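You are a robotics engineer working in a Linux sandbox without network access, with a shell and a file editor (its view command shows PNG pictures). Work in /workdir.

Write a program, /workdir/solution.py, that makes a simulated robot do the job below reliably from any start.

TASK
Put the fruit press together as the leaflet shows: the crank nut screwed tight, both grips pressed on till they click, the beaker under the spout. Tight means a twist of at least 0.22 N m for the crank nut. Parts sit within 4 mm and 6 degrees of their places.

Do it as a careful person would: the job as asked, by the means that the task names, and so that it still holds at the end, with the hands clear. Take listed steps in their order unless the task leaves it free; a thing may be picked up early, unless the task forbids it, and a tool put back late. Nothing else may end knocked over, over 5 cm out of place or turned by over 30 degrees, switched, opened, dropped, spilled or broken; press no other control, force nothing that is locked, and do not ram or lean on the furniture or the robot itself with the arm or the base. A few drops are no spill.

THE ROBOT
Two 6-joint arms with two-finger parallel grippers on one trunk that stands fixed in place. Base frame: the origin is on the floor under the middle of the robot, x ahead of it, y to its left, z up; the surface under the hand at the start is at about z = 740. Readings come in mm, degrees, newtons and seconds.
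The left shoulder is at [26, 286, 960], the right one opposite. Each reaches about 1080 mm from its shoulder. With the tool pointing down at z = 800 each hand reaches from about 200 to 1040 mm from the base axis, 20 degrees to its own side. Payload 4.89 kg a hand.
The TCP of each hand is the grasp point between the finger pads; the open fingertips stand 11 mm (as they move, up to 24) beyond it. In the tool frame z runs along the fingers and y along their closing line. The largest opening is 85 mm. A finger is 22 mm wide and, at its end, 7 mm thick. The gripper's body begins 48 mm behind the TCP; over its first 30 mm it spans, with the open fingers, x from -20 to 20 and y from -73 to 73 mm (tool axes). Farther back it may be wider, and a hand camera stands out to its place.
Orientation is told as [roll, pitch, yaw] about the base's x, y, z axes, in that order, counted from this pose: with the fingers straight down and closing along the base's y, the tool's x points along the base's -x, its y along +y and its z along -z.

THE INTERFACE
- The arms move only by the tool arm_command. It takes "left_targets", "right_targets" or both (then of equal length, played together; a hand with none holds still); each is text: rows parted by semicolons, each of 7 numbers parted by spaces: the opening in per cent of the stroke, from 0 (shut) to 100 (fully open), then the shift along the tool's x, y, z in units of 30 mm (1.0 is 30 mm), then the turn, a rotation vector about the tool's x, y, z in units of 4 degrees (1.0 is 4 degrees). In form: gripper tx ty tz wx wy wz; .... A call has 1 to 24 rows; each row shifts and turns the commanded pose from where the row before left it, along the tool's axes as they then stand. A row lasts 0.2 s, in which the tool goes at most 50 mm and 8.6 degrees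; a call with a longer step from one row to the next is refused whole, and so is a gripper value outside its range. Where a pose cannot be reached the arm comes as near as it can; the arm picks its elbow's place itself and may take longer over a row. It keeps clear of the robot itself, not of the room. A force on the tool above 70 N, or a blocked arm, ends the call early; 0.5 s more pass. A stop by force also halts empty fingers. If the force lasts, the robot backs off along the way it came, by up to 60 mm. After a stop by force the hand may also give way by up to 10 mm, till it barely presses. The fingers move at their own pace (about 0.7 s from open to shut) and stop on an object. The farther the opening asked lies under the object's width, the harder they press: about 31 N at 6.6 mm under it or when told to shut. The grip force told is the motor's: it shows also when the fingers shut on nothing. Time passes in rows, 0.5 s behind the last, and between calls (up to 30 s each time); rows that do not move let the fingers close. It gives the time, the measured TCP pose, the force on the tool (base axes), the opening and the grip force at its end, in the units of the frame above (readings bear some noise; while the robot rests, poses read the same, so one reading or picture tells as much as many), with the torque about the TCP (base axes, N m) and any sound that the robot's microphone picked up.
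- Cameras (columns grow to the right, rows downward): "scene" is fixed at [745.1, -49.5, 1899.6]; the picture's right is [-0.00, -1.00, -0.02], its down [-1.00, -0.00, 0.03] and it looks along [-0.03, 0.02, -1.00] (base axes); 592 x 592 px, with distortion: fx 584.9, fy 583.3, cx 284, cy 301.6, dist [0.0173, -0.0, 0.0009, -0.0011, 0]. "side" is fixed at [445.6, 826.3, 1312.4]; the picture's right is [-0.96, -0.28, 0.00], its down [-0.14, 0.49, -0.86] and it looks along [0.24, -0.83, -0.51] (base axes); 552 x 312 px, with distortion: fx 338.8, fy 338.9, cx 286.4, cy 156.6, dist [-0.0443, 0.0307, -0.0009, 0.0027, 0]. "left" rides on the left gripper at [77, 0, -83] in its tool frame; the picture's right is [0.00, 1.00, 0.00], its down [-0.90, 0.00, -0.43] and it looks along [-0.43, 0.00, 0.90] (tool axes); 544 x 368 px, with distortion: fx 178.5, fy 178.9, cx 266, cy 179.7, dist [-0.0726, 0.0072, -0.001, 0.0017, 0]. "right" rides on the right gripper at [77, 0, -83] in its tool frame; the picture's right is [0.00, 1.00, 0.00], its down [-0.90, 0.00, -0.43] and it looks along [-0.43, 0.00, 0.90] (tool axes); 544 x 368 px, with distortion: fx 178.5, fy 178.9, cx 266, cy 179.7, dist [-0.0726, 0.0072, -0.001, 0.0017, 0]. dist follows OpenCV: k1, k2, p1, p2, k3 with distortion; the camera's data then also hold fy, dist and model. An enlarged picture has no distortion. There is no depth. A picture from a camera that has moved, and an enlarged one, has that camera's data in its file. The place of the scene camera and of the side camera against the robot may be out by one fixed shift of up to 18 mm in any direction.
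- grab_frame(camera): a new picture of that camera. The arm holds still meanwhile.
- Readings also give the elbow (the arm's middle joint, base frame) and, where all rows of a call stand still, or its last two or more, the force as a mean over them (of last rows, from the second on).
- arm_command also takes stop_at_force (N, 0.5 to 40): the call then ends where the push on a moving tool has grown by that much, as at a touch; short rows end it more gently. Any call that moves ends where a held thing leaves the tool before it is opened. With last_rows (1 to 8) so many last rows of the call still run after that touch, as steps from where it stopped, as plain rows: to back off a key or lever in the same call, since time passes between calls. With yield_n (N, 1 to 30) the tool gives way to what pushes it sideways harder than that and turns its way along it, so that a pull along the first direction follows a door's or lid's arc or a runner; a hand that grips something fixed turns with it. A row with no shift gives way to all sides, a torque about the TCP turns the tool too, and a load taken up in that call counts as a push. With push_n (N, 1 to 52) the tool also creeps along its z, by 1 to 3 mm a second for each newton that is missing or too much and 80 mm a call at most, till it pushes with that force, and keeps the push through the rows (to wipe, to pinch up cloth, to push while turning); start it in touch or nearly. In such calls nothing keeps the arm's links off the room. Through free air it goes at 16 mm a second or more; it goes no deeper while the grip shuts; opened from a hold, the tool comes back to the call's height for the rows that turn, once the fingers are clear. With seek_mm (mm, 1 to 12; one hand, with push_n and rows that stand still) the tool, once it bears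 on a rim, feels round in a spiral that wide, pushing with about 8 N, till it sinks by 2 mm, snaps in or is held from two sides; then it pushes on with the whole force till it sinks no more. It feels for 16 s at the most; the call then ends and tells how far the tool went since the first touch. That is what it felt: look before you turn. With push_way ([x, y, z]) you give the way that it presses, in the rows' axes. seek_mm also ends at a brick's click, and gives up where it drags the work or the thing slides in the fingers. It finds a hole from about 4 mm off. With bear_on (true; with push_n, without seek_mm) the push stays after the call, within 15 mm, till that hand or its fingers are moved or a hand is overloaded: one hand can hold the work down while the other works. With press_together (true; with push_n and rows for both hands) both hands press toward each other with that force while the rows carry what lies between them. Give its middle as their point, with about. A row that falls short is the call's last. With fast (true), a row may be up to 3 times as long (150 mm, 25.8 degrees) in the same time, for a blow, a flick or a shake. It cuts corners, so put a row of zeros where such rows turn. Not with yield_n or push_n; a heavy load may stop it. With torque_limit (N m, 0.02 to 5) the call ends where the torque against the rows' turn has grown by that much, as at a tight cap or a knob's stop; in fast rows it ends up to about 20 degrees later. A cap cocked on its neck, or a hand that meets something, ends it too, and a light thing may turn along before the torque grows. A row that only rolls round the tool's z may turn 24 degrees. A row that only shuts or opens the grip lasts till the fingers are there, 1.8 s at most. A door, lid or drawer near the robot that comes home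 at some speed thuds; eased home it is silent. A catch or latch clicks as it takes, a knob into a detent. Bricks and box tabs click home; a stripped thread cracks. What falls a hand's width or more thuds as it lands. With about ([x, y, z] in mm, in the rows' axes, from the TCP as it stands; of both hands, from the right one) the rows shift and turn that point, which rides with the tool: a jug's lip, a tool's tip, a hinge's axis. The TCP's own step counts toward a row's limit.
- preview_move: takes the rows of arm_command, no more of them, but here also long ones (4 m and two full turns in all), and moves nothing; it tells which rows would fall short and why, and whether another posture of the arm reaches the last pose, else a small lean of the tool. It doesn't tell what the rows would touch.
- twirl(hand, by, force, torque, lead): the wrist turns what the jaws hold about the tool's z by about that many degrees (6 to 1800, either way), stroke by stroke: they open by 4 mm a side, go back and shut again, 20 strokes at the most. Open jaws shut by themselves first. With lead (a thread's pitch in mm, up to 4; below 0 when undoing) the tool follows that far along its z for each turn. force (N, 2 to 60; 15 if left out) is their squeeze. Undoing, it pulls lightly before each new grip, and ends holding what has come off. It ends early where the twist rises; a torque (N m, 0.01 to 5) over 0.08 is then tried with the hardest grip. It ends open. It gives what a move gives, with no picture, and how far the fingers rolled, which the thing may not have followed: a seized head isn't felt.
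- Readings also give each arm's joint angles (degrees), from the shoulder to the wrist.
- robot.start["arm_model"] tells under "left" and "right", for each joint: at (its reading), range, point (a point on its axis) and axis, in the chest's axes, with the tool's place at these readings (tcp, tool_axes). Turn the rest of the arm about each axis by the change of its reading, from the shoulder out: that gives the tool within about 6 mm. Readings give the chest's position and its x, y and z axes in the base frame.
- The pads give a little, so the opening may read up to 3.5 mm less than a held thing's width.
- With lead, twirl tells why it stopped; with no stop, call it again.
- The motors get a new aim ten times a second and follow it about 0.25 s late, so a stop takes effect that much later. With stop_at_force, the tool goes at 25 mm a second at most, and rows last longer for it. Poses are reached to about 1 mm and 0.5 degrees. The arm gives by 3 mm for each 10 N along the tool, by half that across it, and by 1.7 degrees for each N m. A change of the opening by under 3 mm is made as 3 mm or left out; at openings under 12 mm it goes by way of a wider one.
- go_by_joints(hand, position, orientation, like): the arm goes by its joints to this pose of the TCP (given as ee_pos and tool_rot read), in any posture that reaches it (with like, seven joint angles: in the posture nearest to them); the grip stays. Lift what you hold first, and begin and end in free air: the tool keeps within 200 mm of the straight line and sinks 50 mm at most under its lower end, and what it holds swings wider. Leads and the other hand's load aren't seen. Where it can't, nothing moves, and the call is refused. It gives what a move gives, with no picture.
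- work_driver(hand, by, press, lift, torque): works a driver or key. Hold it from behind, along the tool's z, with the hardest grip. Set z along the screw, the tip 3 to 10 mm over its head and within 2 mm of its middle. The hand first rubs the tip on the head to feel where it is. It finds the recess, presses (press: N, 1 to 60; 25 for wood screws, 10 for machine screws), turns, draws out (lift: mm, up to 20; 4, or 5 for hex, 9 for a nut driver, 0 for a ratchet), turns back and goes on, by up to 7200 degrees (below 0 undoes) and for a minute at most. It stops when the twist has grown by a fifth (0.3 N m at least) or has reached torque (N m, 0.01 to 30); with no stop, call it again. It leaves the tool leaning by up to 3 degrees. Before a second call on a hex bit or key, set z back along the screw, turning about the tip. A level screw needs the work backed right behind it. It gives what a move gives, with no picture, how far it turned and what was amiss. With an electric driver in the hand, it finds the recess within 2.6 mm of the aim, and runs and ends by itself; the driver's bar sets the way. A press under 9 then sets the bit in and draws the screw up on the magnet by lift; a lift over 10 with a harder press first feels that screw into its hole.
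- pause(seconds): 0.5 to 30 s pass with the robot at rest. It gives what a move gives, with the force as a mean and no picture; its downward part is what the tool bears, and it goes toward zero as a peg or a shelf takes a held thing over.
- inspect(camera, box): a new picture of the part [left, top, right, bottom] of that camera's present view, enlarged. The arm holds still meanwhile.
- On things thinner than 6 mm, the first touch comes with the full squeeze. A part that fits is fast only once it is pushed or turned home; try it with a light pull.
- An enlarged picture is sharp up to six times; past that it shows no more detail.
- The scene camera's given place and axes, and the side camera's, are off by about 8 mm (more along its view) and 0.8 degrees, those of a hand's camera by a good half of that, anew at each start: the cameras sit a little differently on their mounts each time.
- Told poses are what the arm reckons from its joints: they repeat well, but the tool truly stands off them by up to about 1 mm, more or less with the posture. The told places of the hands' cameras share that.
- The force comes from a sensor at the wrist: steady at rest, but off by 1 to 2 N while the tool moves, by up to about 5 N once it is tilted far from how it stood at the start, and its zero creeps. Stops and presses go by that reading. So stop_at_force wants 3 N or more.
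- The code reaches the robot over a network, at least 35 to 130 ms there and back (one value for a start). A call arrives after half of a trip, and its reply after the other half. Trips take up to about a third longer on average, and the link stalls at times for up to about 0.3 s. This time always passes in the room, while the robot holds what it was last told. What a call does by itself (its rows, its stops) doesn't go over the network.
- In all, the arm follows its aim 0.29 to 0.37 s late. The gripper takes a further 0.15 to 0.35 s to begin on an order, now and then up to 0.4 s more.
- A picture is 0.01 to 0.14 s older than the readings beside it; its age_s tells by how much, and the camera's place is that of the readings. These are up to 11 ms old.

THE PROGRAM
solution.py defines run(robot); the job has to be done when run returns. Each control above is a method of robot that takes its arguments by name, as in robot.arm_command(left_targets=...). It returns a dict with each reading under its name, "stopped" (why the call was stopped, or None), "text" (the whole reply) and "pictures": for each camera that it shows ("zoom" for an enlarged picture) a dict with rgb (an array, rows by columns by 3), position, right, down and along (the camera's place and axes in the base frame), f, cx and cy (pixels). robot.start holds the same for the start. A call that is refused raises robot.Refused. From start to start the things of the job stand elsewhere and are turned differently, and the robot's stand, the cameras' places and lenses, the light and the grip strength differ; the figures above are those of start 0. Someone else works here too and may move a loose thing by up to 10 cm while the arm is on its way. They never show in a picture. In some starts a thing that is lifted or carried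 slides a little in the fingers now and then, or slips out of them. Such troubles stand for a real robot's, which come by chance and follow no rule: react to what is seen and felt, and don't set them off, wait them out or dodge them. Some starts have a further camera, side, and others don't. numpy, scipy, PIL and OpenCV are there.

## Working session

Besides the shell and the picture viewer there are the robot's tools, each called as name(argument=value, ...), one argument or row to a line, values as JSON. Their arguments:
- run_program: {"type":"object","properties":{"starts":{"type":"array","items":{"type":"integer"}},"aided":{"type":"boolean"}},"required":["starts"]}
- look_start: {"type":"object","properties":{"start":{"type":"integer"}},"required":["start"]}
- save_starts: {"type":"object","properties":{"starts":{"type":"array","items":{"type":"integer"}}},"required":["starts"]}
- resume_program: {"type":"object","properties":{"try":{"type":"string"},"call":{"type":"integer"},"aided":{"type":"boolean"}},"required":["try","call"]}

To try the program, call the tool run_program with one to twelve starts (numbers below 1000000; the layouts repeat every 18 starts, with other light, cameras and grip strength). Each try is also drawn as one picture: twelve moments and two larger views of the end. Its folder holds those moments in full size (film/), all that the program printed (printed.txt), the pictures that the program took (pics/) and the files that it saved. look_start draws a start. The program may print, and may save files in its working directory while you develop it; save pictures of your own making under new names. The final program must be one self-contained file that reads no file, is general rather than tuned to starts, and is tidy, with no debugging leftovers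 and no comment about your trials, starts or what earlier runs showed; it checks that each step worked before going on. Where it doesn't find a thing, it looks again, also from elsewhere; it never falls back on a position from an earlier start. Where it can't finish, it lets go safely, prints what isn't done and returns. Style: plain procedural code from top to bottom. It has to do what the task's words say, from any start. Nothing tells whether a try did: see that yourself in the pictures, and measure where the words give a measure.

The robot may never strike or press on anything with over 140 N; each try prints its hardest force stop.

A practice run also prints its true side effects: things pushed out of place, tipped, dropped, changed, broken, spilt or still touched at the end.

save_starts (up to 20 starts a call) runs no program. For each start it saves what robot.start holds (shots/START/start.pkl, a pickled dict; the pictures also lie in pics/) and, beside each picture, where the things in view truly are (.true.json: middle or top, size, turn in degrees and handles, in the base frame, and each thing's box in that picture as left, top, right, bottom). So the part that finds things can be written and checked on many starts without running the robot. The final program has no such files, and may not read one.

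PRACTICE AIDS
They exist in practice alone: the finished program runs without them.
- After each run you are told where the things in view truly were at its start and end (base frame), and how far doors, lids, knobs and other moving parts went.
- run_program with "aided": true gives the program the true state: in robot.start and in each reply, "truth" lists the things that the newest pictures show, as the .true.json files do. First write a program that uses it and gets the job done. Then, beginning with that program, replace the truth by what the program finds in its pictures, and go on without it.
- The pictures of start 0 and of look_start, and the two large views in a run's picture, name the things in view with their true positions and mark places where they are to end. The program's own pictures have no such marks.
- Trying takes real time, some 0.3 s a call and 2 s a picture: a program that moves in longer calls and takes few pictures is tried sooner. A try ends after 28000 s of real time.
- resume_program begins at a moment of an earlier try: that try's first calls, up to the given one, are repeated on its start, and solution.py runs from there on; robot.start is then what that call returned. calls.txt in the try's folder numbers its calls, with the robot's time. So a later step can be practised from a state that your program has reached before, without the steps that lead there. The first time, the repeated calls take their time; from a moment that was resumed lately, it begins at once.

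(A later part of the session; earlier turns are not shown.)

```bash
cd /workdir; cat src/10_math.py src/20_arm.py src/30_motion.py
```

```text
import itertools
from types import SimpleNamespace as Record

import cv2
import numpy as np
from scipy import ndimage, sparse
from scipy.spatial import cKDTree
from scipy.spatial.transform import Rotation

# Lengths are in mm, angles in degrees, poses are 4 x 4 matrices in the base frame.
HANDS = ("left", "right")
OTHER = {"left": "right", "right": "left"}
X, Y, Z = np.eye(3)
POINTING_DOWN = np.diag([-1.0, 1.0, -1.0, 1.0])

state = Record()


# ---------------------------------------------------------------- geometry

def unit(v):
    return v / np.maximum(np.linalg.norm(v, axis=-1, keepdims=True), 1e-9)


def shift(*v):
    T = np.eye(4)
    T[:3, 3] = v if len(v) == 3 else v[0]
    return T


def turn(axis, angle=1.0):
    T = np.eye(4)
    T[:3, :3] = Rotation.from_rotvec(np.asarray(axis, float) * angle, degrees=True).as_matrix()
    return T


def frame(origin, z, x=X):
    """The pose at origin with its z axis along z and its x axis as near to x as can be."""
    z = unit(np.asarray(z, float))
    y = unit(np.cross(z, x + np.array([1e-6, 2e-6, 3e-6])))
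    T = np.zeros(z.shape[:-1] + (4, 4))
    T[..., :3, :], T[..., 3, 3] = np.stack(np.broadcast_arrays(np.cross(y, z), y, z, origin), -1), 1
    return T


def inv(T):
    return np.linalg.inv(T)


def apply(T, points):
    """Points as placed by a pose, or by each of several poses."""
    return points @ T[..., :3, :3].swapaxes(-1, -2) + (T[:3, 3] if T.ndim == 2 else T[:, None, :3, 3])


def twist(v):
    """A small motion as a pose: three shifts and a rotation vector."""
    return shift(v[:3]) @ turn(v[3:])


def untwist(T):
    return np.r_[T[:3, 3], Rotation.from_matrix(T[:3, :3]).as_rotvec(degrees=True)]


def apart(A, B):
    """Distance and angle between two poses."""
    v = untwist(inv(A) @ B)
    return np.linalg.norm(v[:3]), np.linalg.norm(v[3:])


def slope(axis):
    """Angle between an axis and straight up."""
    return np.degrees(np.arccos(np.clip(axis[2], -1, 1)))


def heading(v):
    return np.degrees(np.arctan2(v[1], v[0]))


def box(T, half):
    return Record(pose=T, back=inv(T), half=np.asarray(half, float), bore=None, reach=np.linalg.norm(half))


def tube(T, radius, low, high, bore=0.0):
    T = T @ shift(0, 0, (low + high) / 2)
    half = np.array([radius, radius, (high - low) / 2])
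    return Record(pose=T, back=inv(T), half=half, bore=bore, reach=np.hypot(radius, half[2]))


def moved(solids, T):
    return [Record(**{**vars(s), "pose": T @ s.pose, "back": s.back @ inv(T)}) for s in solids]


def distance(solids, points):
    """Signed distance from each point to the nearest of the solids."""
    best = np.full(points.shape[:-1], 1e3)
    for s in solids:
        p = apply(s.back, points)
        if s.bore is None:
            d = np.abs(p) - s.half
        else:
            r = np.hypot(p[..., 0], p[..., 1])
            side = np.maximum(r - s.half[0], s.bore - r) if s.bore else r - s.half[0]
            d = np.stack([side, np.abs(p[..., 2]) - s.half[2]], -1)
        best = np.minimum(best, np.sqrt((np.maximum(d, 0) ** 2).sum(-1)) + np.minimum(d.max(-1), 0))
    return best


def near(solids, point, radius):
    return [s for s in solids if np.linalg.norm(s.pose[:3, 3] - point) < radius + s.reach]


# ---------------------------------------------------------------- the robot's body

MIRROR = {"right": np.diag([1.0, 1, 1, 1]), "left": np.diag([1.0, -1, 1, 1])}
ARM_FOOT = np.array([60.0, -420.0, 960.0])
JOINT_LOW = np.array([-110, -60, 14, -40, 14, -168.0])
JOINT_HIGH = np.array([110, 100, 157, 225, 166, 168.0])
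JOINT_COST = np.array([1.5, 1.5, 1.0, 0.8, 0.8, 0.5])
PARKED = np.array([-48.0, -5.0, 100.0, 95.0, 90.0, -48.0])
TRUNK = [box(shift(0, 0, 760), [155, 570, 45]), tube(shift(-60, 0, 0), 45, 800, 1700)]
TABLE_TOP = 740.0


def arm_points(hand, q):
    """Tool pose and the corners of the arm's links at the joint angles q."""
    s, c = np.sin(np.radians(q)), np.cos(np.radians(q))
    ahead, across = np.array([c[0], s[0], 0]), np.array([-s[0], c[0], 0])
    fore, pitch = np.radians(q[1] + q[2]), np.radians(q[1] + q[2] - q[3])
    shoulder = ARM_FOOT + 138 * across
    elbow = shoulder + 425 * (s[1] * ahead + c[1] * Z)
    inner_elbow = elbow - 131 * across
    wrist = inner_elbow + 392 * (np.sin(fore) * ahead + np.cos(fore) * Z)
    out, down = np.cos(pitch) * ahead - np.sin(pitch) * Z, -np.sin(pitch) * ahead - np.cos(pitch) * Z
    knuckle = wrist + 127 * across
    centre = knuckle + 100 * out
    z = s[4] * down + c[4] * across
    T = frame(centre + 242 * z, z, -c[5] * out - s[5] * np.cross(z, out))
    corners = np.array([shoulder, elbow, inner_elbow, wrist, knuckle, centre])
    return MIRROR[hand] @ T @ MIRROR[hand], apply(MIRROR[hand], corners)


def joints_for(hand, T):
    """Joint angles of the elbow-up posture at a tool pose, or None if it is out of easy reach."""
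    T = MIRROR[hand] @ T @ MIRROR[hand]
    x, z = T[:3, 0], T[:3, 2]
    centre = T[:3, 3] - 242 * z - ARM_FOOT
    span = np.hypot(centre[0], centre[1])
    if span < 200:
        return None
    pan = np.arctan2(centre[1], centre[0]) - np.arcsin(134 / span)
    ahead, across = np.array([np.cos(pan), np.sin(pan), 0]), np.array([-np.sin(pan), np.cos(pan), 0])
    pitch = np.arctan2(-z @ ahead, -z[2])
    out = np.cos(pitch) * ahead - np.sin(pitch) * Z
    r, h = centre @ ahead - 100 * np.cos(pitch), centre[2] + 100 * np.sin(pitch)
    bend = np.arccos(np.clip((r * r + h * h - 425**2 - 392**2) / (2 * 425 * 392), -1, 1))
    lift = np.arctan2(r, h) - np.arctan2(392 * np.sin(bend), 425 + 392 * np.cos(bend))
    roll = np.arctan2(-x @ np.cross(z, out), -x @ out)
    q = np.degrees([pan, lift, bend, lift + bend - pitch, np.arccos(np.clip(z @ across, -1, 1)), roll])
    return q if np.all(q > JOINT_LOW) and np.all(q < JOINT_HIGH) else None


def finger_tip(opening):
    """How far the fingertips stand beyond the TCP."""
    return 24.2 - 13.2 * (max(opening - 6, 0) / 79) ** 2.2


def balls_along(a, b, radius, count):
    return np.c_[np.linspace(a, b, count), np.full(count, float(radius))]


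def finger_balls(opening):
    """Both finger ends as small balls (x, y, z, radius) in the tool frame."""
    tip, gap = finger_tip(opening), opening / 2
    rows = [balls_along([-8, gap + 3.6, tip - back], [8, gap + 3.6, tip - back], 3.6, 5) for back in (3.2, 8)]
    rows += [balls_along([-10.5, gap + out, tip - 0.5], [10.5, gap + out, tip - 0.5], 0.5, 4) for out in (0.5, 6.5)]
    rows += [balls_along([-5, gap + 6.3, tip - back], [5, gap + 6.3, tip - back], 6.3, 3) for back in range(12, 37, 6)]
    one = np.vstack(rows)
    return np.vstack([one, one * [1, -1, 1, 1]])


def hand_balls(opening):
    """The gripper behind its finger ends, and the camera, as balls in the tool frame."""
    tip, gap = finger_tip(opening), opening / 2
    rows = [balls_along([x, gap + 9, tip - 43], [1.3 * x, 14, -66], 8, 5) for x in (-9, 9)]
    rows += [balls_along([x, gap + 23, tip - 50], [x, 60, -62 - 0.3 * opening], 10, 5) for x in (-5, 5)]
    rows += [balls_along([0, 10, -68], [0, 50, -80], 20, 3), balls_along([48, 8, -93], [48, 8, -108], 16, 2)]
    one = np.vstack(rows)
    return np.vstack([one, one * [1, -1, 1, 1], balls_along([0, 0, -108], [0, 0, -250], 43, 6), [66, 0, -88, 12]])


def placed_balls(T, balls):
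    return np.c_[apply(T, balls[:, :3]), balls[:, 3]]


def link_balls(hand, q):
    """Upper arm (8 balls), forearm (10) and wrist as balls in the base frame."""
    shoulder, elbow, inner_elbow, wrist, knuckle, centre = arm_points(hand, q)[1]
    return np.vstack([balls_along(shoulder, elbow, 62, 8), balls_along(inner_elbow, wrist, 50, 10),
                      balls_along(wrist, knuckle, 50, 3), balls_along(knuckle, centre, 52, 3)])


def body_balls(hand, q, opening):
    T = arm_points(hand, q)[0]
    return np.vstack([link_balls(hand, q), placed_balls(T, np.vstack([hand_balls(opening), finger_balls(opening)]))])


def gap_between(a, b):
    return (np.linalg.norm(a[:, None, :3] - b[None, :, :3], axis=2) - a[:, None, 3] - b[None, :, 3]).min()


def gap_to(solids, balls):
    """Smallest gap between the balls and the solids."""
    middle = balls[:, :3].mean(0)
    solids = near(solids, middle, np.linalg.norm(balls[:, :3] - middle, axis=1).max() + 80)
    return (distance(solids, balls[:, :3]) - balls[:, 3]).min()

# ---------------------------------------------------------------- moving

class Setback(Exception):
    """A step did not work out and may be tried afresh."""


def ask(name, **arguments):
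    state.calls = getattr(state, "calls", 0) + 1  #D
    reply = getattr(state.robot, name)(**arguments)
    extra = [l for l in reply.get("text", "").split("\n") if l and not l.startswith(("left", "right", "chest", "time")) and "as much as was asked" not in l]  #D
    if extra and name != "inspect": log("    reply", name, extra, [k for k in reply if not k.startswith(("left", "right", "chest", "time"))])  #D
    if "left_ee_pos" in reply:
        state.reading = reply
    return reply


def measured(hand):
    T = shift(state.reading[hand + "_ee_pos"])
    T[:3, :3] = Rotation.from_euler("xyz", state.reading[hand + "_tool_rot"], degrees=True).as_matrix()
    return T @ POINTING_DOWN


def joints(hand):
    return np.delete(state.reading[hand + "_joint angles"], 2)


def width(hand):
    return state.reading[hand + "_opening"]


def play(hand, poses, **options):
    """Send the tool through the poses, one row each. Returns why it stopped early, or None."""
    for first in range(0, len(poses), 24):
        rows = []
        for T in poses[first:first + 24]:
            step = untwist(inv(state.aim[hand]) @ T)
            rows.append(" ".join(f"{v:.4f}" for v in [state.opening[hand] / 0.85, *step[:3] / 30, *step[3:] / 4]))
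            state.aim[hand] = T
        stopped = ask("arm_command", **{hand + "_targets": "; ".join(rows)}, **options)["stopped"]
        miss = untwist(inv(state.aim[hand]) @ measured(hand))
        off = np.linalg.norm(miss[:3]) > 2.5 or np.linalg.norm(miss[3:]) > 1.2
        state.aim[hand] = state.aim[hand] @ twist(miss * (1.0 if stopped or off or "push_n" in options else 0.25))
        if stopped:
            return stopped
    return None


def line(A, B, step=30.0, angle=7.0):
    """Poses along the straight way from A to B."""
    v = untwist(inv(A) @ B)
    count = int(max(1, np.ceil(np.linalg.norm(v[:3]) / step), np.ceil(np.linalg.norm(v[3:]) / angle)))
    return [A @ twist(v * (i + 1) / count) for i in range(count)]


def glide(hand, T, step=30.0, **options):
    return play(hand, line(state.aim[hand], T, step), **options)


def set_jaws(hand, opening):
    state.opening[hand] = float(np.clip(opening, 0, 85))
    play(hand, [state.aim[hand]])


def obstacles(*skip):
    return state.furniture + solids_of(part for part in state.loose + state.fitted if not any(part is other for other in skip))


def arm_and_load(hand, q, opening):
    balls, held = body_balls(hand, q, opening), state.held[hand]
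    if held is None:
        return balls
    return np.vstack([balls, placed_balls(arm_points(hand, q)[0] @ held.pose, SHAPES[held.kind].balls)])


def fellow(hand):
    """The other arm as balls: where it is if it has to stay there, else where it parks."""
    other = OTHER[hand]
    return arm_and_load(other, joints(other) if state.held[other] else PARKED, state.opening[other])


def room(hand, q, solids, other):
    """Smallest gap round the arm and its load at the joint angles q."""
    balls = arm_and_load(hand, q, state.opening[hand])
    return min(gap_to(solids, balls[8:]), gap_to(TRUNK, balls[4:]) - 15, (balls[:, 2] - balls[:, 3]).min() - TABLE_TOP,
               gap_between(balls, other) - 5, gap_between(balls[24:], balls[:15]) - 5)


def swing(hand, qa, qb):
    """Joint angles on the direct way from qa to qb, close enough together for one row each."""
    for count in itertools.count(1):
        way = np.linspace(qa, qb, count + 1)
        poses = [arm_points(hand, q)[0] for q in way]
        steps = np.array([apart(A, B) for A, B in zip(poses, poses[1:])])
        if np.all(steps.max(0) <= (44, 8)):
            return list(way[1:])


def route(hand, goal, margin=18.0):
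    """Joint angles of a clear way to the goal, straight or over raised waypoints, or None."""
    solids, other = obstacles(), arm_and_load(OTHER[hand], joints(OTHER[hand]), width(OTHER[hand]))
    start = joints(hand)
    ends = [(q, arm_points(hand, q)[0], room(hand, q, solids, other)) for q in (start, goal)]

    def leg(qa, qb):
        way = swing(hand, qa, qb)
        for q in np.linspace(qa, qb, 2 * len(way) + 1)[1:]:
            T = arm_points(hand, q)[0]
            allowed = min(gap - 1 + 0.15 * np.linalg.norm(T[:3, 3] - end[:3, 3]) for _, end, gap in ends)
            if room(hand, q, solids, other) < min(margin, allowed):
                return None
        return way

    def raised(q, height):
        T = arm_points(hand, q)[0]
        lifted = joints_for(hand, shift(0, 0, max(0.0, height - T[2, 3])) @ T)
        return q if lifted is None else lifted

    home = np.r_[(start[0] + goal[0]) / 2, PARKED[1:5], (start[5] + goal[5]) / 2]
    options = [[]] + [[raised(start, h), raised(goal, h)] for h in (900, 1000, 1100)]
    options += [[raised(start, 1080), via, raised(goal, 1080)] for via in (home, PARKED)]
    for stops in options:
        way, stops = [], [start] + stops + [goal]
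        for qa, qb in zip(stops, stops[1:]):
            part = leg(qa, qb) if np.abs(qa - qb).max() > 1e-6 else []
            if part is None:
                break
            way += part
        else:
            return way
    return None


def travel(hand, T, make_way=True):
    """Bring the tool to a pose through free air; the other arm, if empty, makes way if it has to."""
    goal, other = joints_for(hand, T), OTHER[hand]
    if goal is None:
        raise Setback("a pose is out of reach")
    blocked = gap_between(arm_and_load(hand, goal, 85), body_balls(other, joints(other), width(other))) < 25
    movable = make_way and not state.held[other] and np.abs(joints(other) - PARKED).max() > 3
    way = None if blocked and movable else route(hand, goal)
    if way is None and movable:
        park(other)
        way = route(hand, goal)
    way = route(hand, goal, margin=5.0) if way is None else way
    if way is None:
        raise Setback("there is no clear way")
    stopped = play(hand, [arm_points(hand, q)[0] for q in way[:-1]] + [T])
    if not stopped and apart(state.aim[hand], T)[0] > 1.5:
        stopped = glide(hand, T)
    if stopped or apart(measured(hand), T)[0] > 4:
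        raise Setback(f"the {hand} arm did not arrive ({stopped})")


def park(hand):
    travel(hand, arm_points(hand, PARKED)[0], make_way=False)


def effort(hand, q):
    return np.abs((q - joints(hand)) * JOINT_COST).max()
```

```bash
cd /workdir; cat src/40_camera.py src/45_calibrate.py src/50_edges.py src/55_fit.py
```

```text
# ---------------------------------------------------------------- cameras

def told_pose(picture):
    T = shift(picture["position"])
    axes = np.stack([picture["right"], picture["down"], picture["along"]], 1)
    T[:3, :3] = Rotation.from_matrix(axes).as_matrix()
    return T


def project(view, points):
    p = apply(view.back, points)
    return view.centre + view.f * p[..., :2] / np.maximum(p[..., 2:], 1.0)


def rays(view, pixels):
    p = (np.asarray(pixels, float) - view.centre) / view.f
    return np.concatenate([p, np.ones_like(p[..., :1])], -1) @ view.pose[:3, :3].T


def at_height(view, pixels, z):
    d = rays(view, pixels)
    return view.eye + d * ((z - view.eye[2]) / d[..., 2])[..., None]


def seat(view):
    """Set a view's pose from its told pose and what is known of the camera's true mounting."""
    view.pose = view.told @ state.trim[view.camera]
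    view.back, view.eye = inv(view.pose), view.pose[:3, 3]
    return view


def snap(camera, point, radius):
    """An enlarged picture round a point, reaching about radius above and below it."""
    lens = state.lenses[camera]
    told = told_pose(lens) if camera not in HANDS else state.aim[camera] @ state.mount[camera]
    p = apply(inv(told @ state.trim[camera]), np.asarray(point, float))
    size = np.array(lens["rgb"].shape[1::-1], float)
    half = size / size[1] * max(radius / p[2], size[1] / 12 / lens["f"])
    corners = p[:2] / p[2] + half * [[-1, -1], [1, -1], [-1, 1], [1, 1]]
    k1, k2 = lens.get("dist", (0, 0))[:2]
    square = (corners**2).sum(1, keepdims=True)
    corners = np.clip([lens["cx"], lens["cy"]] + lens["f"] * corners * (1 + k1 * square + k2 * square**2), 0, size)
    area = corners[[0, 2], 0].max(), corners[:2, 1].max(), corners[[1, 3], 0].min(), corners[2:, 1].min()
    if min(area[2] - area[0], area[3] - area[1]) < 20:
        raise Setback("a place is outside the camera's view")
    picture = ask("inspect", camera=camera, box=[int(round(v)) for v in area])["pictures"]["zoom"]
    view = Record(camera=camera, told=told_pose(picture), f=picture["f"], rgb=np.ascontiguousarray(picture["rgb"]),
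                  centre=np.array([picture["cx"], picture["cy"]]), scale=picture["f"] / np.linalg.norm(p),
                  body=np.vstack([body_balls(hand, joints(hand), width(hand)) for hand in HANDS]))
    return seat(view)


def viewpoint(hand, point, direction, reach, rolls=range(-150, 181, 30), margin=25.0):
    """The easiest clear tool pose from which the hand's camera looks at a point along a direction."""
    options = []
    for roll, aside in itertools.product(rolls, (13, 3, 23)):
        T = frame(point - unit(direction) * reach, direction, -X) @ turn(Z, roll) @ turn(Y, aside) @ shift(-state.mount[hand][:3, 3])
        q = joints_for(hand, T)
        if q is not None:
            options.append((effort(hand, q) + 0.3 * abs(roll) + 2 * abs(aside - 13), T, q))
    solids, other = obstacles(), fellow(hand)
    for _, T, q in sorted(options, key=lambda option: option[0]):
        if room(hand, q, solids, other) > margin:
            return T
    return None


def downward(lean, azimuth):
    """A direction that leans from straight down toward an azimuth."""
    return apply(turn(Z, azimuth) @ turn(Y, -lean), -Z)


def look(hand, point, direction, reach, radius, **options):
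    """Go and take one enlarged picture. Returns a list of that view, empty if it can't be had."""
    T = viewpoint(hand, np.asarray(point, float), direction, reach, **options)
    if T is None:
        return []
    travel(hand, T)
    return [snap(hand, point, radius)]


def look_around(hand, point, reach, radius, lean=19.0, count=3, start=0.0):
    """Views of a point from several sides, as far as the arm can get there."""
    views = []
    for azimuth in start + np.arange(count) * 360 / count:
        for tilt, swerve, scale in ((1, 0, 1), (1, 30, 0.85), (1, -30, 0.85), (0.5, 0, 0.85), (0.5, 0, 1.3), (0.1, 0, 0.85)):
            found = look(hand, point, downward(lean * tilt, azimuth + swerve), reach * scale, radius)
            views += found
            if found:
                break
    return views

# ---------------------------------------------------------------- true mounting of the cameras

def meeting_points(eyes, directions, track):
    """For each track, the point nearest to all of its rays."""
    d = unit(directions)
    across = np.eye(3) - d[:, :, None] * d[:, None, :]
    A, b = np.zeros((track.max() + 1, 3, 3)) + 1e-9 * np.eye(3), np.zeros((track.max() + 1, 3, 1))
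    np.add.at(A, track, across)
    np.add.at(b, track, across @ eyes[:, :, None])
    return np.linalg.solve(A, b)[:, :, 0]


def feature_tracks(views):
    """Sightings of spots that show in three views or more: view number, pixel and spot number of each."""
    sift, matcher = cv2.SIFT_create(1000, contrastThreshold=0.02, enable_precise_upscale=True), cv2.BFMatcher()
    found = [sift.detectAndCompute(cv2.cvtColor(view.rgb, cv2.COLOR_RGB2GRAY), None) for view in views]
    seen_in = np.concatenate([np.full(len(keys), i) for i, (keys, _) in enumerate(found)])
    pixels = np.array([key.pt for keys, _ in found for key in keys])
    first, links = np.searchsorted(seen_in, range(len(views))), []
    for i, j in itertools.combinations(range(len(views)), 2):
        if min(len(found[i][0]), len(found[j][0])) < 10:
            continue
        matches = matcher.knnMatch(found[i][1], found[j][1], k=2)
        good = np.array([(first[i] + m.queryIdx, first[j] + m.trainIdx) for m, n in matches if m.distance < 0.7 * n.distance])
        if len(good) < 8:
            continue
        normal = unit(np.cross(rays(views[i], pixels[good[:, 0]]), rays(views[j], pixels[good[:, 1]])))
        miss = normal @ (views[j].eye - views[i].eye)
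        links += list(good[(np.abs(miss) < 40) & (np.abs(miss - np.median(miss)) < 6)])
    if not links:
        raise Setback("the cameras see nothing in common")
    graph = sparse.coo_matrix((np.ones(len(links)), np.transpose(links)), shape=(len(pixels),) * 2)
    track = sparse.csgraph.connected_components(graph, directed=False)[1]
    count = np.bincount(track)
    views_count = np.bincount(np.unique(np.c_[track, seen_in], axis=0)[:, 0])
    keep = ((count >= 3) & (count == views_count))[track]
    return seen_in[keep], pixels[keep], np.unique(track[keep], return_inverse=True)[1]


def calibrate(views):
    """Bundle adjustment: find how each camera really sits, such that the rays to the same spots meet."""
    seen_in, pixels, track = feature_tracks(views)
    cameras = sorted({view.camera for view in views})
    owner = np.array([cameras.index(view.camera) for view in views])
    doubt = [[5, 5, 9] + [0.5] * 3 if camera in HANDS else [15] * 3 + [1] * 3 for camera in cameras]
    doubt = np.ravel(doubt + [[0.2] * 3 + [0.03] * 3 if view.camera in HANDS else [0.01] * 6 for view in views])
    f = np.array([view.f for view in views])[seen_in, None]
    sight = np.c_[(pixels - np.array([view.centre for view in views])[seen_in]) / f, np.ones(len(f))]
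    values = np.zeros(len(doubt))
    for tolerance in (8, 4, 2, 1, 1, 0.7, 0.7, 0.7):
        parts = values.reshape(-1, 6)
        poses = np.array([view.told @ twist(parts[k] + own) for view, k, own in zip(views, owner, parts[len(cameras):])])[seen_in]
        R, eyes = poses[:, :3, :3], poses[:, :3, 3]
        spots = meeting_points(eyes, np.einsum("nij,nj->ni", R, sight), track)
        p = np.einsum("nji,nj->ni", R, spots[track] - eyes)
        depth = np.maximum(p[:, 2:], 50)
        miss = f * (p[:, :2] / depth - sight[:, :2])
        worst = np.zeros(len(spots))
        np.maximum.at(worst, track, np.linalg.norm(miss, axis=1))
        trust = (np.abs(spots[track, 2] - 860) < 190) / (1 + (worst[track] / tolerance / 2) ** 2) / tolerance
        lens = np.concatenate([np.broadcast_to(np.eye(2), (len(p), 2, 2)), -(p[:, :2] / depth)[:, :, None]], 2) * (f / depth * trust[:, None])[:, :, None]
        by_view = np.concatenate([-lens, np.radians(np.cross(lens, p[:, None]))], 2)
        J = np.zeros((len(p), 2, len(parts), 6))
        J[np.arange(len(p)), :, owner[seen_in]] = J[np.arange(len(p)), :, len(cameras) + seen_in] = by_view
        J, by_spot = J.reshape(len(p), 2, -1), lens @ R.transpose(0, 2, 1)
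        spot_block, mixed = np.zeros((len(spots), 3, 3)) + 1e-6 * np.eye(3), np.zeros((len(spots), 3, len(values)))
        np.add.at(spot_block, track, by_spot.transpose(0, 2, 1) @ by_spot)
        np.add.at(mixed, track, by_spot.transpose(0, 2, 1) @ J)
        J = (J - by_spot @ np.linalg.solve(spot_block, mixed)[track]).reshape(-1, len(values))
        normal = J.T @ J + np.diag(doubt**-2.0)
        values -= np.linalg.solve(normal, J.T @ (miss * trust[:, None]).ravel() + values / doubt**2)
    for camera, v in zip(cameras, values.reshape(-1, 6)):
        state.trim[camera] = twist(v)
    for view in views:
        seat(view)
    spread = np.sqrt(np.diag(np.linalg.inv(normal))).reshape(-1, 6)
    return max(spread[cameras.index(hand), :3].max() for hand in HANDS if hand in cameras)


# ---------------------------------------------------------------- edges in pictures

BINS = 12
ANGLE_WEIGHT = 3.5


def robot_mask(view):
    """The part of a picture that the robot itself hides."""
    height, breadth = view.rgb.shape[:2]
    sight = unit(rays(view, np.mgrid[1.5:breadth:4, 1.5:height:4].T)).astype(np.float32)
    offset = view.body[:, :3] - view.eye
    square = (offset**2).sum(1) - (view.body[:, 3] + 1.5) ** 2
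    clear_of_lens = np.linalg.norm(offset, axis=1) > view.body[:, 3] + 28
    mask = np.any(sight @ offset[clear_of_lens].T.astype(np.float32) > np.sqrt(square[clear_of_lens]), axis=2)
    return cv2.resize(mask.astype(np.uint8), (breadth, height), interpolation=cv2.INTER_NEAREST) > 0


def study(view):
    """Find the sharp colour edges of a view to a fraction of a pixel, and index them by place and direction."""
    if hasattr(view, "tree"):
        return view
    image = cv2.GaussianBlur(view.rgb.astype(np.float32), (0, 0), 0.9)
    image = np.log(image + 30)
    grey = image.mean(2, keepdims=True)
    image = grey + 1.4 * (image - grey)
    gx, gy = (cv2.Scharr(image, -1, *order) / 32 for order in ((1, 0), (0, 1)))
    xx, xy, yy = (gx * gx).mean(2), (gx * gy).mean(2), (gy * gy).mean(2)
    strength = np.sqrt((xx + yy) / 2 + np.hypot((xx - yy) / 2, xy))
    angle = 0.5 * np.arctan2(cv2.GaussianBlur(2 * xy, (0, 0), 1.2), cv2.GaussianBlur(xx - yy, (0, 0), 1.2))
    nx, ny = np.cos(angle), np.sin(angle)
    rows, columns = np.indices(strength.shape, np.float32)
    beside = {k: cv2.remap(strength, columns + k * nx, rows + k * ny, cv2.INTER_LINEAR, borderMode=cv2.BORDER_REPLICATE) for k in (-3, -1, 1, 3)}
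    view.masked = robot_mask(view)
    peak = (strength >= beside[1]) & (strength > beside[-1]) & ~view.masked
    sharp = strength - np.minimum(beside[3], beside[-3]) / 2 - (beside[3] + beside[-3]) / 4
    peak &= sharp > 0.3 * strength
    weak, strong = peak & (sharp > 0.0045), peak & (sharp > 0.011)
    labels, _ = ndimage.label(weak, np.ones((3, 3)))
    kept = (np.bincount(labels[strong], minlength=labels.max() + 1) >= 3) & (np.bincount(labels.ravel()) >= 7)
    edge = weak & kept[labels]
    offset = 0.5 * (beside[1] - beside[-1])[edge] / (2 * strength - beside[1] - beside[-1])[edge]
    view.normals = np.c_[nx[edge], ny[edge]]
    view.cells = np.nonzero(edge)
    view.edges = np.c_[columns[edge], rows[edge]] + offset[:, None] * view.normals
    view.angles = angle[edge] % np.pi
    view.tree = cKDTree(edge_keys(view.edges, view.angles))
    view.claimed = np.zeros(len(view.edges), bool)
    map_edges(view)
    return view


def map_edges(view):
    """For each direction, a half-size map of how near the unclaimed edges are, less the mean round about."""
    blur, maps = max(1.2, 1.25 * view.scale), []
    for k in range(BINS):
        alike = (np.abs((view.angles - k * np.pi / BINS + np.pi / 2) % np.pi - np.pi / 2) < 1.1 * np.pi / BINS) & ~view.claimed
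        free = np.ones(view.masked[::2, ::2].shape, np.uint8)
        free[view.cells[0][alike] // 2, view.cells[1][alike] // 2] = 0
        close = np.exp(-np.minimum(cv2.distanceTransform(free, cv2.DIST_L2, 3), 50) / blur)
        maps.append(close - cv2.blur(close, (int(10 * blur) | 1,) * 2))
    view.pull = np.where(view.masked[::2, ::2], -128, np.rint(100 * np.array(maps))).astype(np.int8)


def edge_keys(pixels, angles):
    return np.c_[pixels, ANGLE_WEIGHT * np.cos(2 * angles), ANGLE_WEIGHT * np.sin(2 * angles)]



# ---------------------------------------------------------------- fitting shapes to edges
# A shape's outline is a table with one row for each short piece of edge: point, direction and the normals of its two faces.
# The flank of a round body is given by a point on its axis, with its radius and flare in the last two columns.

def edge_rows(a, b, face_a, face_b, pitch):
    a, b = np.asarray(a, float), np.asarray(b, float)
    count = max(1, int(round(np.linalg.norm(b - a) / pitch)))
    points = a + (b - a) * ((np.arange(count) + 0.5) / count)[:, None]
    return np.c_[points, np.tile(np.r_[unit(b - a), face_a, face_b, 0, 0], (count, 1))]


def prism(corners, low, high, pitch=5.0, sides=True):
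    """Outline of an upright prism on an anticlockwise polygon; without sides, of its top alone."""
    corners = np.c_[corners, np.zeros(len(corners))]
    normals = unit(np.cross(np.roll(corners, -1, 0) - corners, Z))
    rows = []
    for a, b, before, normal in zip(corners, np.roll(corners, -1, 0), np.roll(normals, 1, 0), normals):
        rows.append(edge_rows(a + high * Z, b + high * Z, Z, normal, pitch))
        if sides:
            rows += [edge_rows(a + low * Z, b + low * Z, -Z, normal, pitch), edge_rows(a + low * Z, a + high * Z, before, normal, pitch)]
    return np.vstack(rows)


def rectangle(x, y):
    return np.array([[x, y], [-x, y], [-x, -y], [x, -y]], float)


def ring(radius, z, face_a=(0, 1), face_b=(0, 1), pitch=4.0):
    """Outline of a circle whose faces have these normals (outward, upward)."""
    angles = np.linspace(0, 2 * np.pi, int(np.clip(2 * np.pi * radius / pitch, 10, 72)), endpoint=False)
    out = np.c_[np.cos(angles), np.sin(angles), 0 * angles]
    return np.c_[out * radius + z * Z, np.cross(Z, out), out * face_a[0] + face_a[1] * Z, out * face_b[0] + face_b[1] * Z, 0 * out[:, :2]]


def lathe(profile, pitch=4.0):
    """Outline of a turned shape, from its profile of (radius, height) corners, bottom to top."""
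    profile = np.array(profile, float)
    normals = unit(np.diff(profile, axis=0)[:, ::-1] * [1, -1])
    rows = [ring(r, z, before, after, pitch) for (r, z), before, after in zip(profile[1:], normals, normals[1:]) if before @ after < 0.6]
    for (r0, z0), (r1, z1), side in [(a, b, side) for a, b in zip(profile, profile[1:]) for side in (-1, 1) if b[1] - a[1] > 3]:
        rows.append(edge_rows(z0 * Z, z1 * Z, X, -X, pitch))
        rows[-1][:, 12], rows[-1][:, 13] = side * np.interp(rows[-1][:, 2], [z0, z1], [r0, r1]), side * (r1 - r0) / (z1 - z0)
    return np.vstack(rows)


def placed_outline(T, outline):
    turned = outline[:, :12].reshape(-1, 4, 3) @ T[:3, :3].T
    turned[:, 0] += T[:3, 3]
    return np.c_[turned.reshape(-1, 12), outline[:, 12:]]


def shape_of(outline, solids):
    """A shape: its outline, the solids that fill it, points all over it, and its measures."""
    points = np.vstack([outline[:, :3] + outline[:, 12:13] * side for side in (X, Y)])
    middle, half = (points.max(0) + points.min(0)) / 2, (points.max(0) - points.min(0)) / 2
    grid = np.stack(np.meshgrid(*[np.linspace(-h, h, int(min(h, 60) / 2) + 2) for h in half]), -1).reshape(-1, 3) + middle
    skin = np.unique(np.vstack([points, grid[distance(solids, grid) < 0.1]]), axis=0)
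    coarse = skin[np.unique(np.round(skin / 16), axis=0, return_index=True)[1]]
    return Record(outline=np.random.default_rng(0).permutation(outline), solids=solids, middle=middle, half=np.round(half),
                  skin=skin, balls=np.c_[coarse, np.full(len(coarse), 5.0)], reach=np.linalg.norm(points, axis=1).max())


def hidden(points, eye, solids):
    """Which points lie behind one of the solids, seen from the eye."""
    sight, blocked = unit(eye - points), np.zeros(len(points), bool)
    offset = np.reshape([s.pose[:3, 3] for s in solids], (-1, 1, 3)) - points
    nearest, reach = (offset * sight).sum(2), np.reshape([s.reach for s in solids], (-1, 1))
    close = (reach**2 - (offset**2).sum(2) + nearest**2 > 0) & (nearest > -reach)
    for k in np.flatnonzero(close.any(1)):
        s, which = solids[k], np.flatnonzero(close[k] & ~blocked)
        p, d = apply(s.back, points[which]), sight[which] @ s.pose[:3, :3] + 1e-9
        low, high = (-s.half + 0.6 - p) / d, (s.half - 0.6 - p) / d
        enter, leave = np.minimum(low, high).max(1, initial=1.0), np.maximum(low, high).min(1)
        through = leave > enter
        if s.bore is not None and through.any():
            stops = p[:, None, :2] + d[:, None, :2] * (enter[:, None] + np.outer(leave - enter, np.arange(9) / 8))[:, :, None]
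            radii = np.hypot(stops[..., 0], stops[..., 1])
            through &= (radii.min(1) < s.half[0] - 0.6) & (radii.max(1) > s.bore + 0.6)
        blocked[which] = through
    return blocked


def in_sight(view, pixels):
    height, breadth = view.masked.shape
    column, row = np.rint(np.clip(pixels, 0, [breadth - 1, height - 1])).astype(int).T
    return (row > 2) & (row < height - 3) & (column > 2) & (column < breadth - 3) & ~view.masked[row, column]


def pixel_size(view, point):
    return np.linalg.norm(point - view.eye) / view.f


def showing(views, point, spare=0.0):
    """The views in which a point appears."""
    halves = [np.array(view.rgb.shape[1::-1]) / 2 for view in views]
    return [study(view) for view, half in zip(views, halves) if np.all(np.abs(project(view, point) - half) < half + spare / pixel_size(view, point))]


def visible(shape, T, view, solids):
    """Points and directions, in the shape's own frame, of the pieces of its outline that a view should show."""
    rows, eye = shape.outline, apply(inv(T), view.eye)
    side, sight = unit(np.cross(Z, eye)), unit(eye - rows[:, :3])
    facing = ((rows[:, 6:9] * sight).sum(1) > 0) | ((rows[:, 9:12] * sight).sum(1) > 0)
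    rows = rows[facing & (np.abs((rows[:, 3:6] * sight).sum(1)) < 0.96)]
    pieces = np.c_[rows[:, :3] + rows[:, 12:13] * side, rows[:, 3:6] + rows[:, 13:] * side]
    pieces = pieces[in_sight(view, project(view, apply(T, pieces[:, :3])))]
    pieces = pieces[~hidden(pieces[:, :3], eye, shape.solids)]
    return pieces[~hidden(apply(T, pieces[:, :3]), view.eye, near(solids, T[:3, 3], 200 + shape.reach))]


def misfits(view, T, pieces, reach):
    """For pieces of edge: normals in the picture, pixel offsets to the nearest like edge (inf if none), and its number."""
    pixels = project(view, apply(T, pieces[:, :3]))
    normals = unit((project(view, apply(T, pieces[:, :3] + pieces[:, 3:])) - pixels)[:, ::-1] * [-1, 1])
    index = view.tree.query(edge_keys(pixels, np.arctan2(normals[:, 1], normals[:, 0])), distance_upper_bound=reach + 2.2)[1]
    index = np.minimum(index, len(view.edges) - 1)
    offset = view.edges[index] - pixels
    alike = (np.abs((view.normals[index] * normals).sum(1)) > 0.93) & (np.linalg.norm(offset, axis=1) < reach + 1.5)
    return normals, np.where(alike, (offset * normals).sum(1), np.inf), index


def refine(shape, T, views, solids=(), reaches=(4, 3, 2, 1.5, 1, 1, 0.7), stiffness=(0.02,) * 6):
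    """Shift and turn a shape until its outline lies on the edges of all views. Stiffness holds its own axes back."""
    views = showing(views, T[:3, 3], shape.reach)
    for step, reach in enumerate(reaches):
        if step % 4 == 0:
            seen = [visible(shape, T, view, solids) for view in views]
        normal, pull = np.diag(np.array(stiffness, float)), np.zeros(6)
        for view, pieces in zip(views, seen):
            size = pixel_size(view, T[:3, 3])
            normals, offset, _ = misfits(view, T, pieces, max(1.5 * reach / size, 1.5))
            points, normals, offset = (v[np.isfinite(offset)] for v in (pieces[:, :3], normals, offset))
            p = apply(view.back @ T, points)
            gradient = np.c_[normals, -(normals * p[:, :2]).sum(1) / p[:, 2]] * view.f / p[:, 2:] @ (view.back @ T)[:3, :3]
            J = np.c_[gradient, np.radians(np.cross(points, gradient))]
            weight = 1 / (1 + (offset / max(0.6 * reach / size, 0.6)) ** 2) ** 2
            normal += J.T @ (J * weight[:, None])
            pull += J.T @ (offset * weight)
        T = T @ twist(np.linalg.solve(normal, pull))
    return T


def support(shape, T, views, solids=(), claim=False):
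    """The share of the shape's visible outline that lies on edges which no other thing has claimed."""
    hits, counts = [0.0], [0]
    for view in showing(views, T[:3, 3], shape.reach):
        _, offset, index = misfits(view, T, visible(shape, T, view, solids), 2.5)
        size = pixel_size(view, T[:3, 3])
        hits.append(np.exp(-0.5 * (offset / max(0.9, 0.6 / size)) ** 2) @ ~view.claimed[index])
        counts.append(len(offset))
        owned = index[np.abs(offset) < max(1.5, 1 / size)]
        if claim and len(owned):
            gap, owner = cKDTree(view.tree.data[owned]).query(view.tree.data, distance_upper_bound=3.5 / size)
            close = np.flatnonzero(np.isfinite(gap))
            owner = owned[owner[close]]
            view.claimed[close] |= np.abs(((view.edges[close] - view.edges[owner]) * view.normals[owner]).sum(1)) < 1.2
    return sum(hits) / max(sum(counts) + 10, min(1.4 * len(shape.outline), 300))
```

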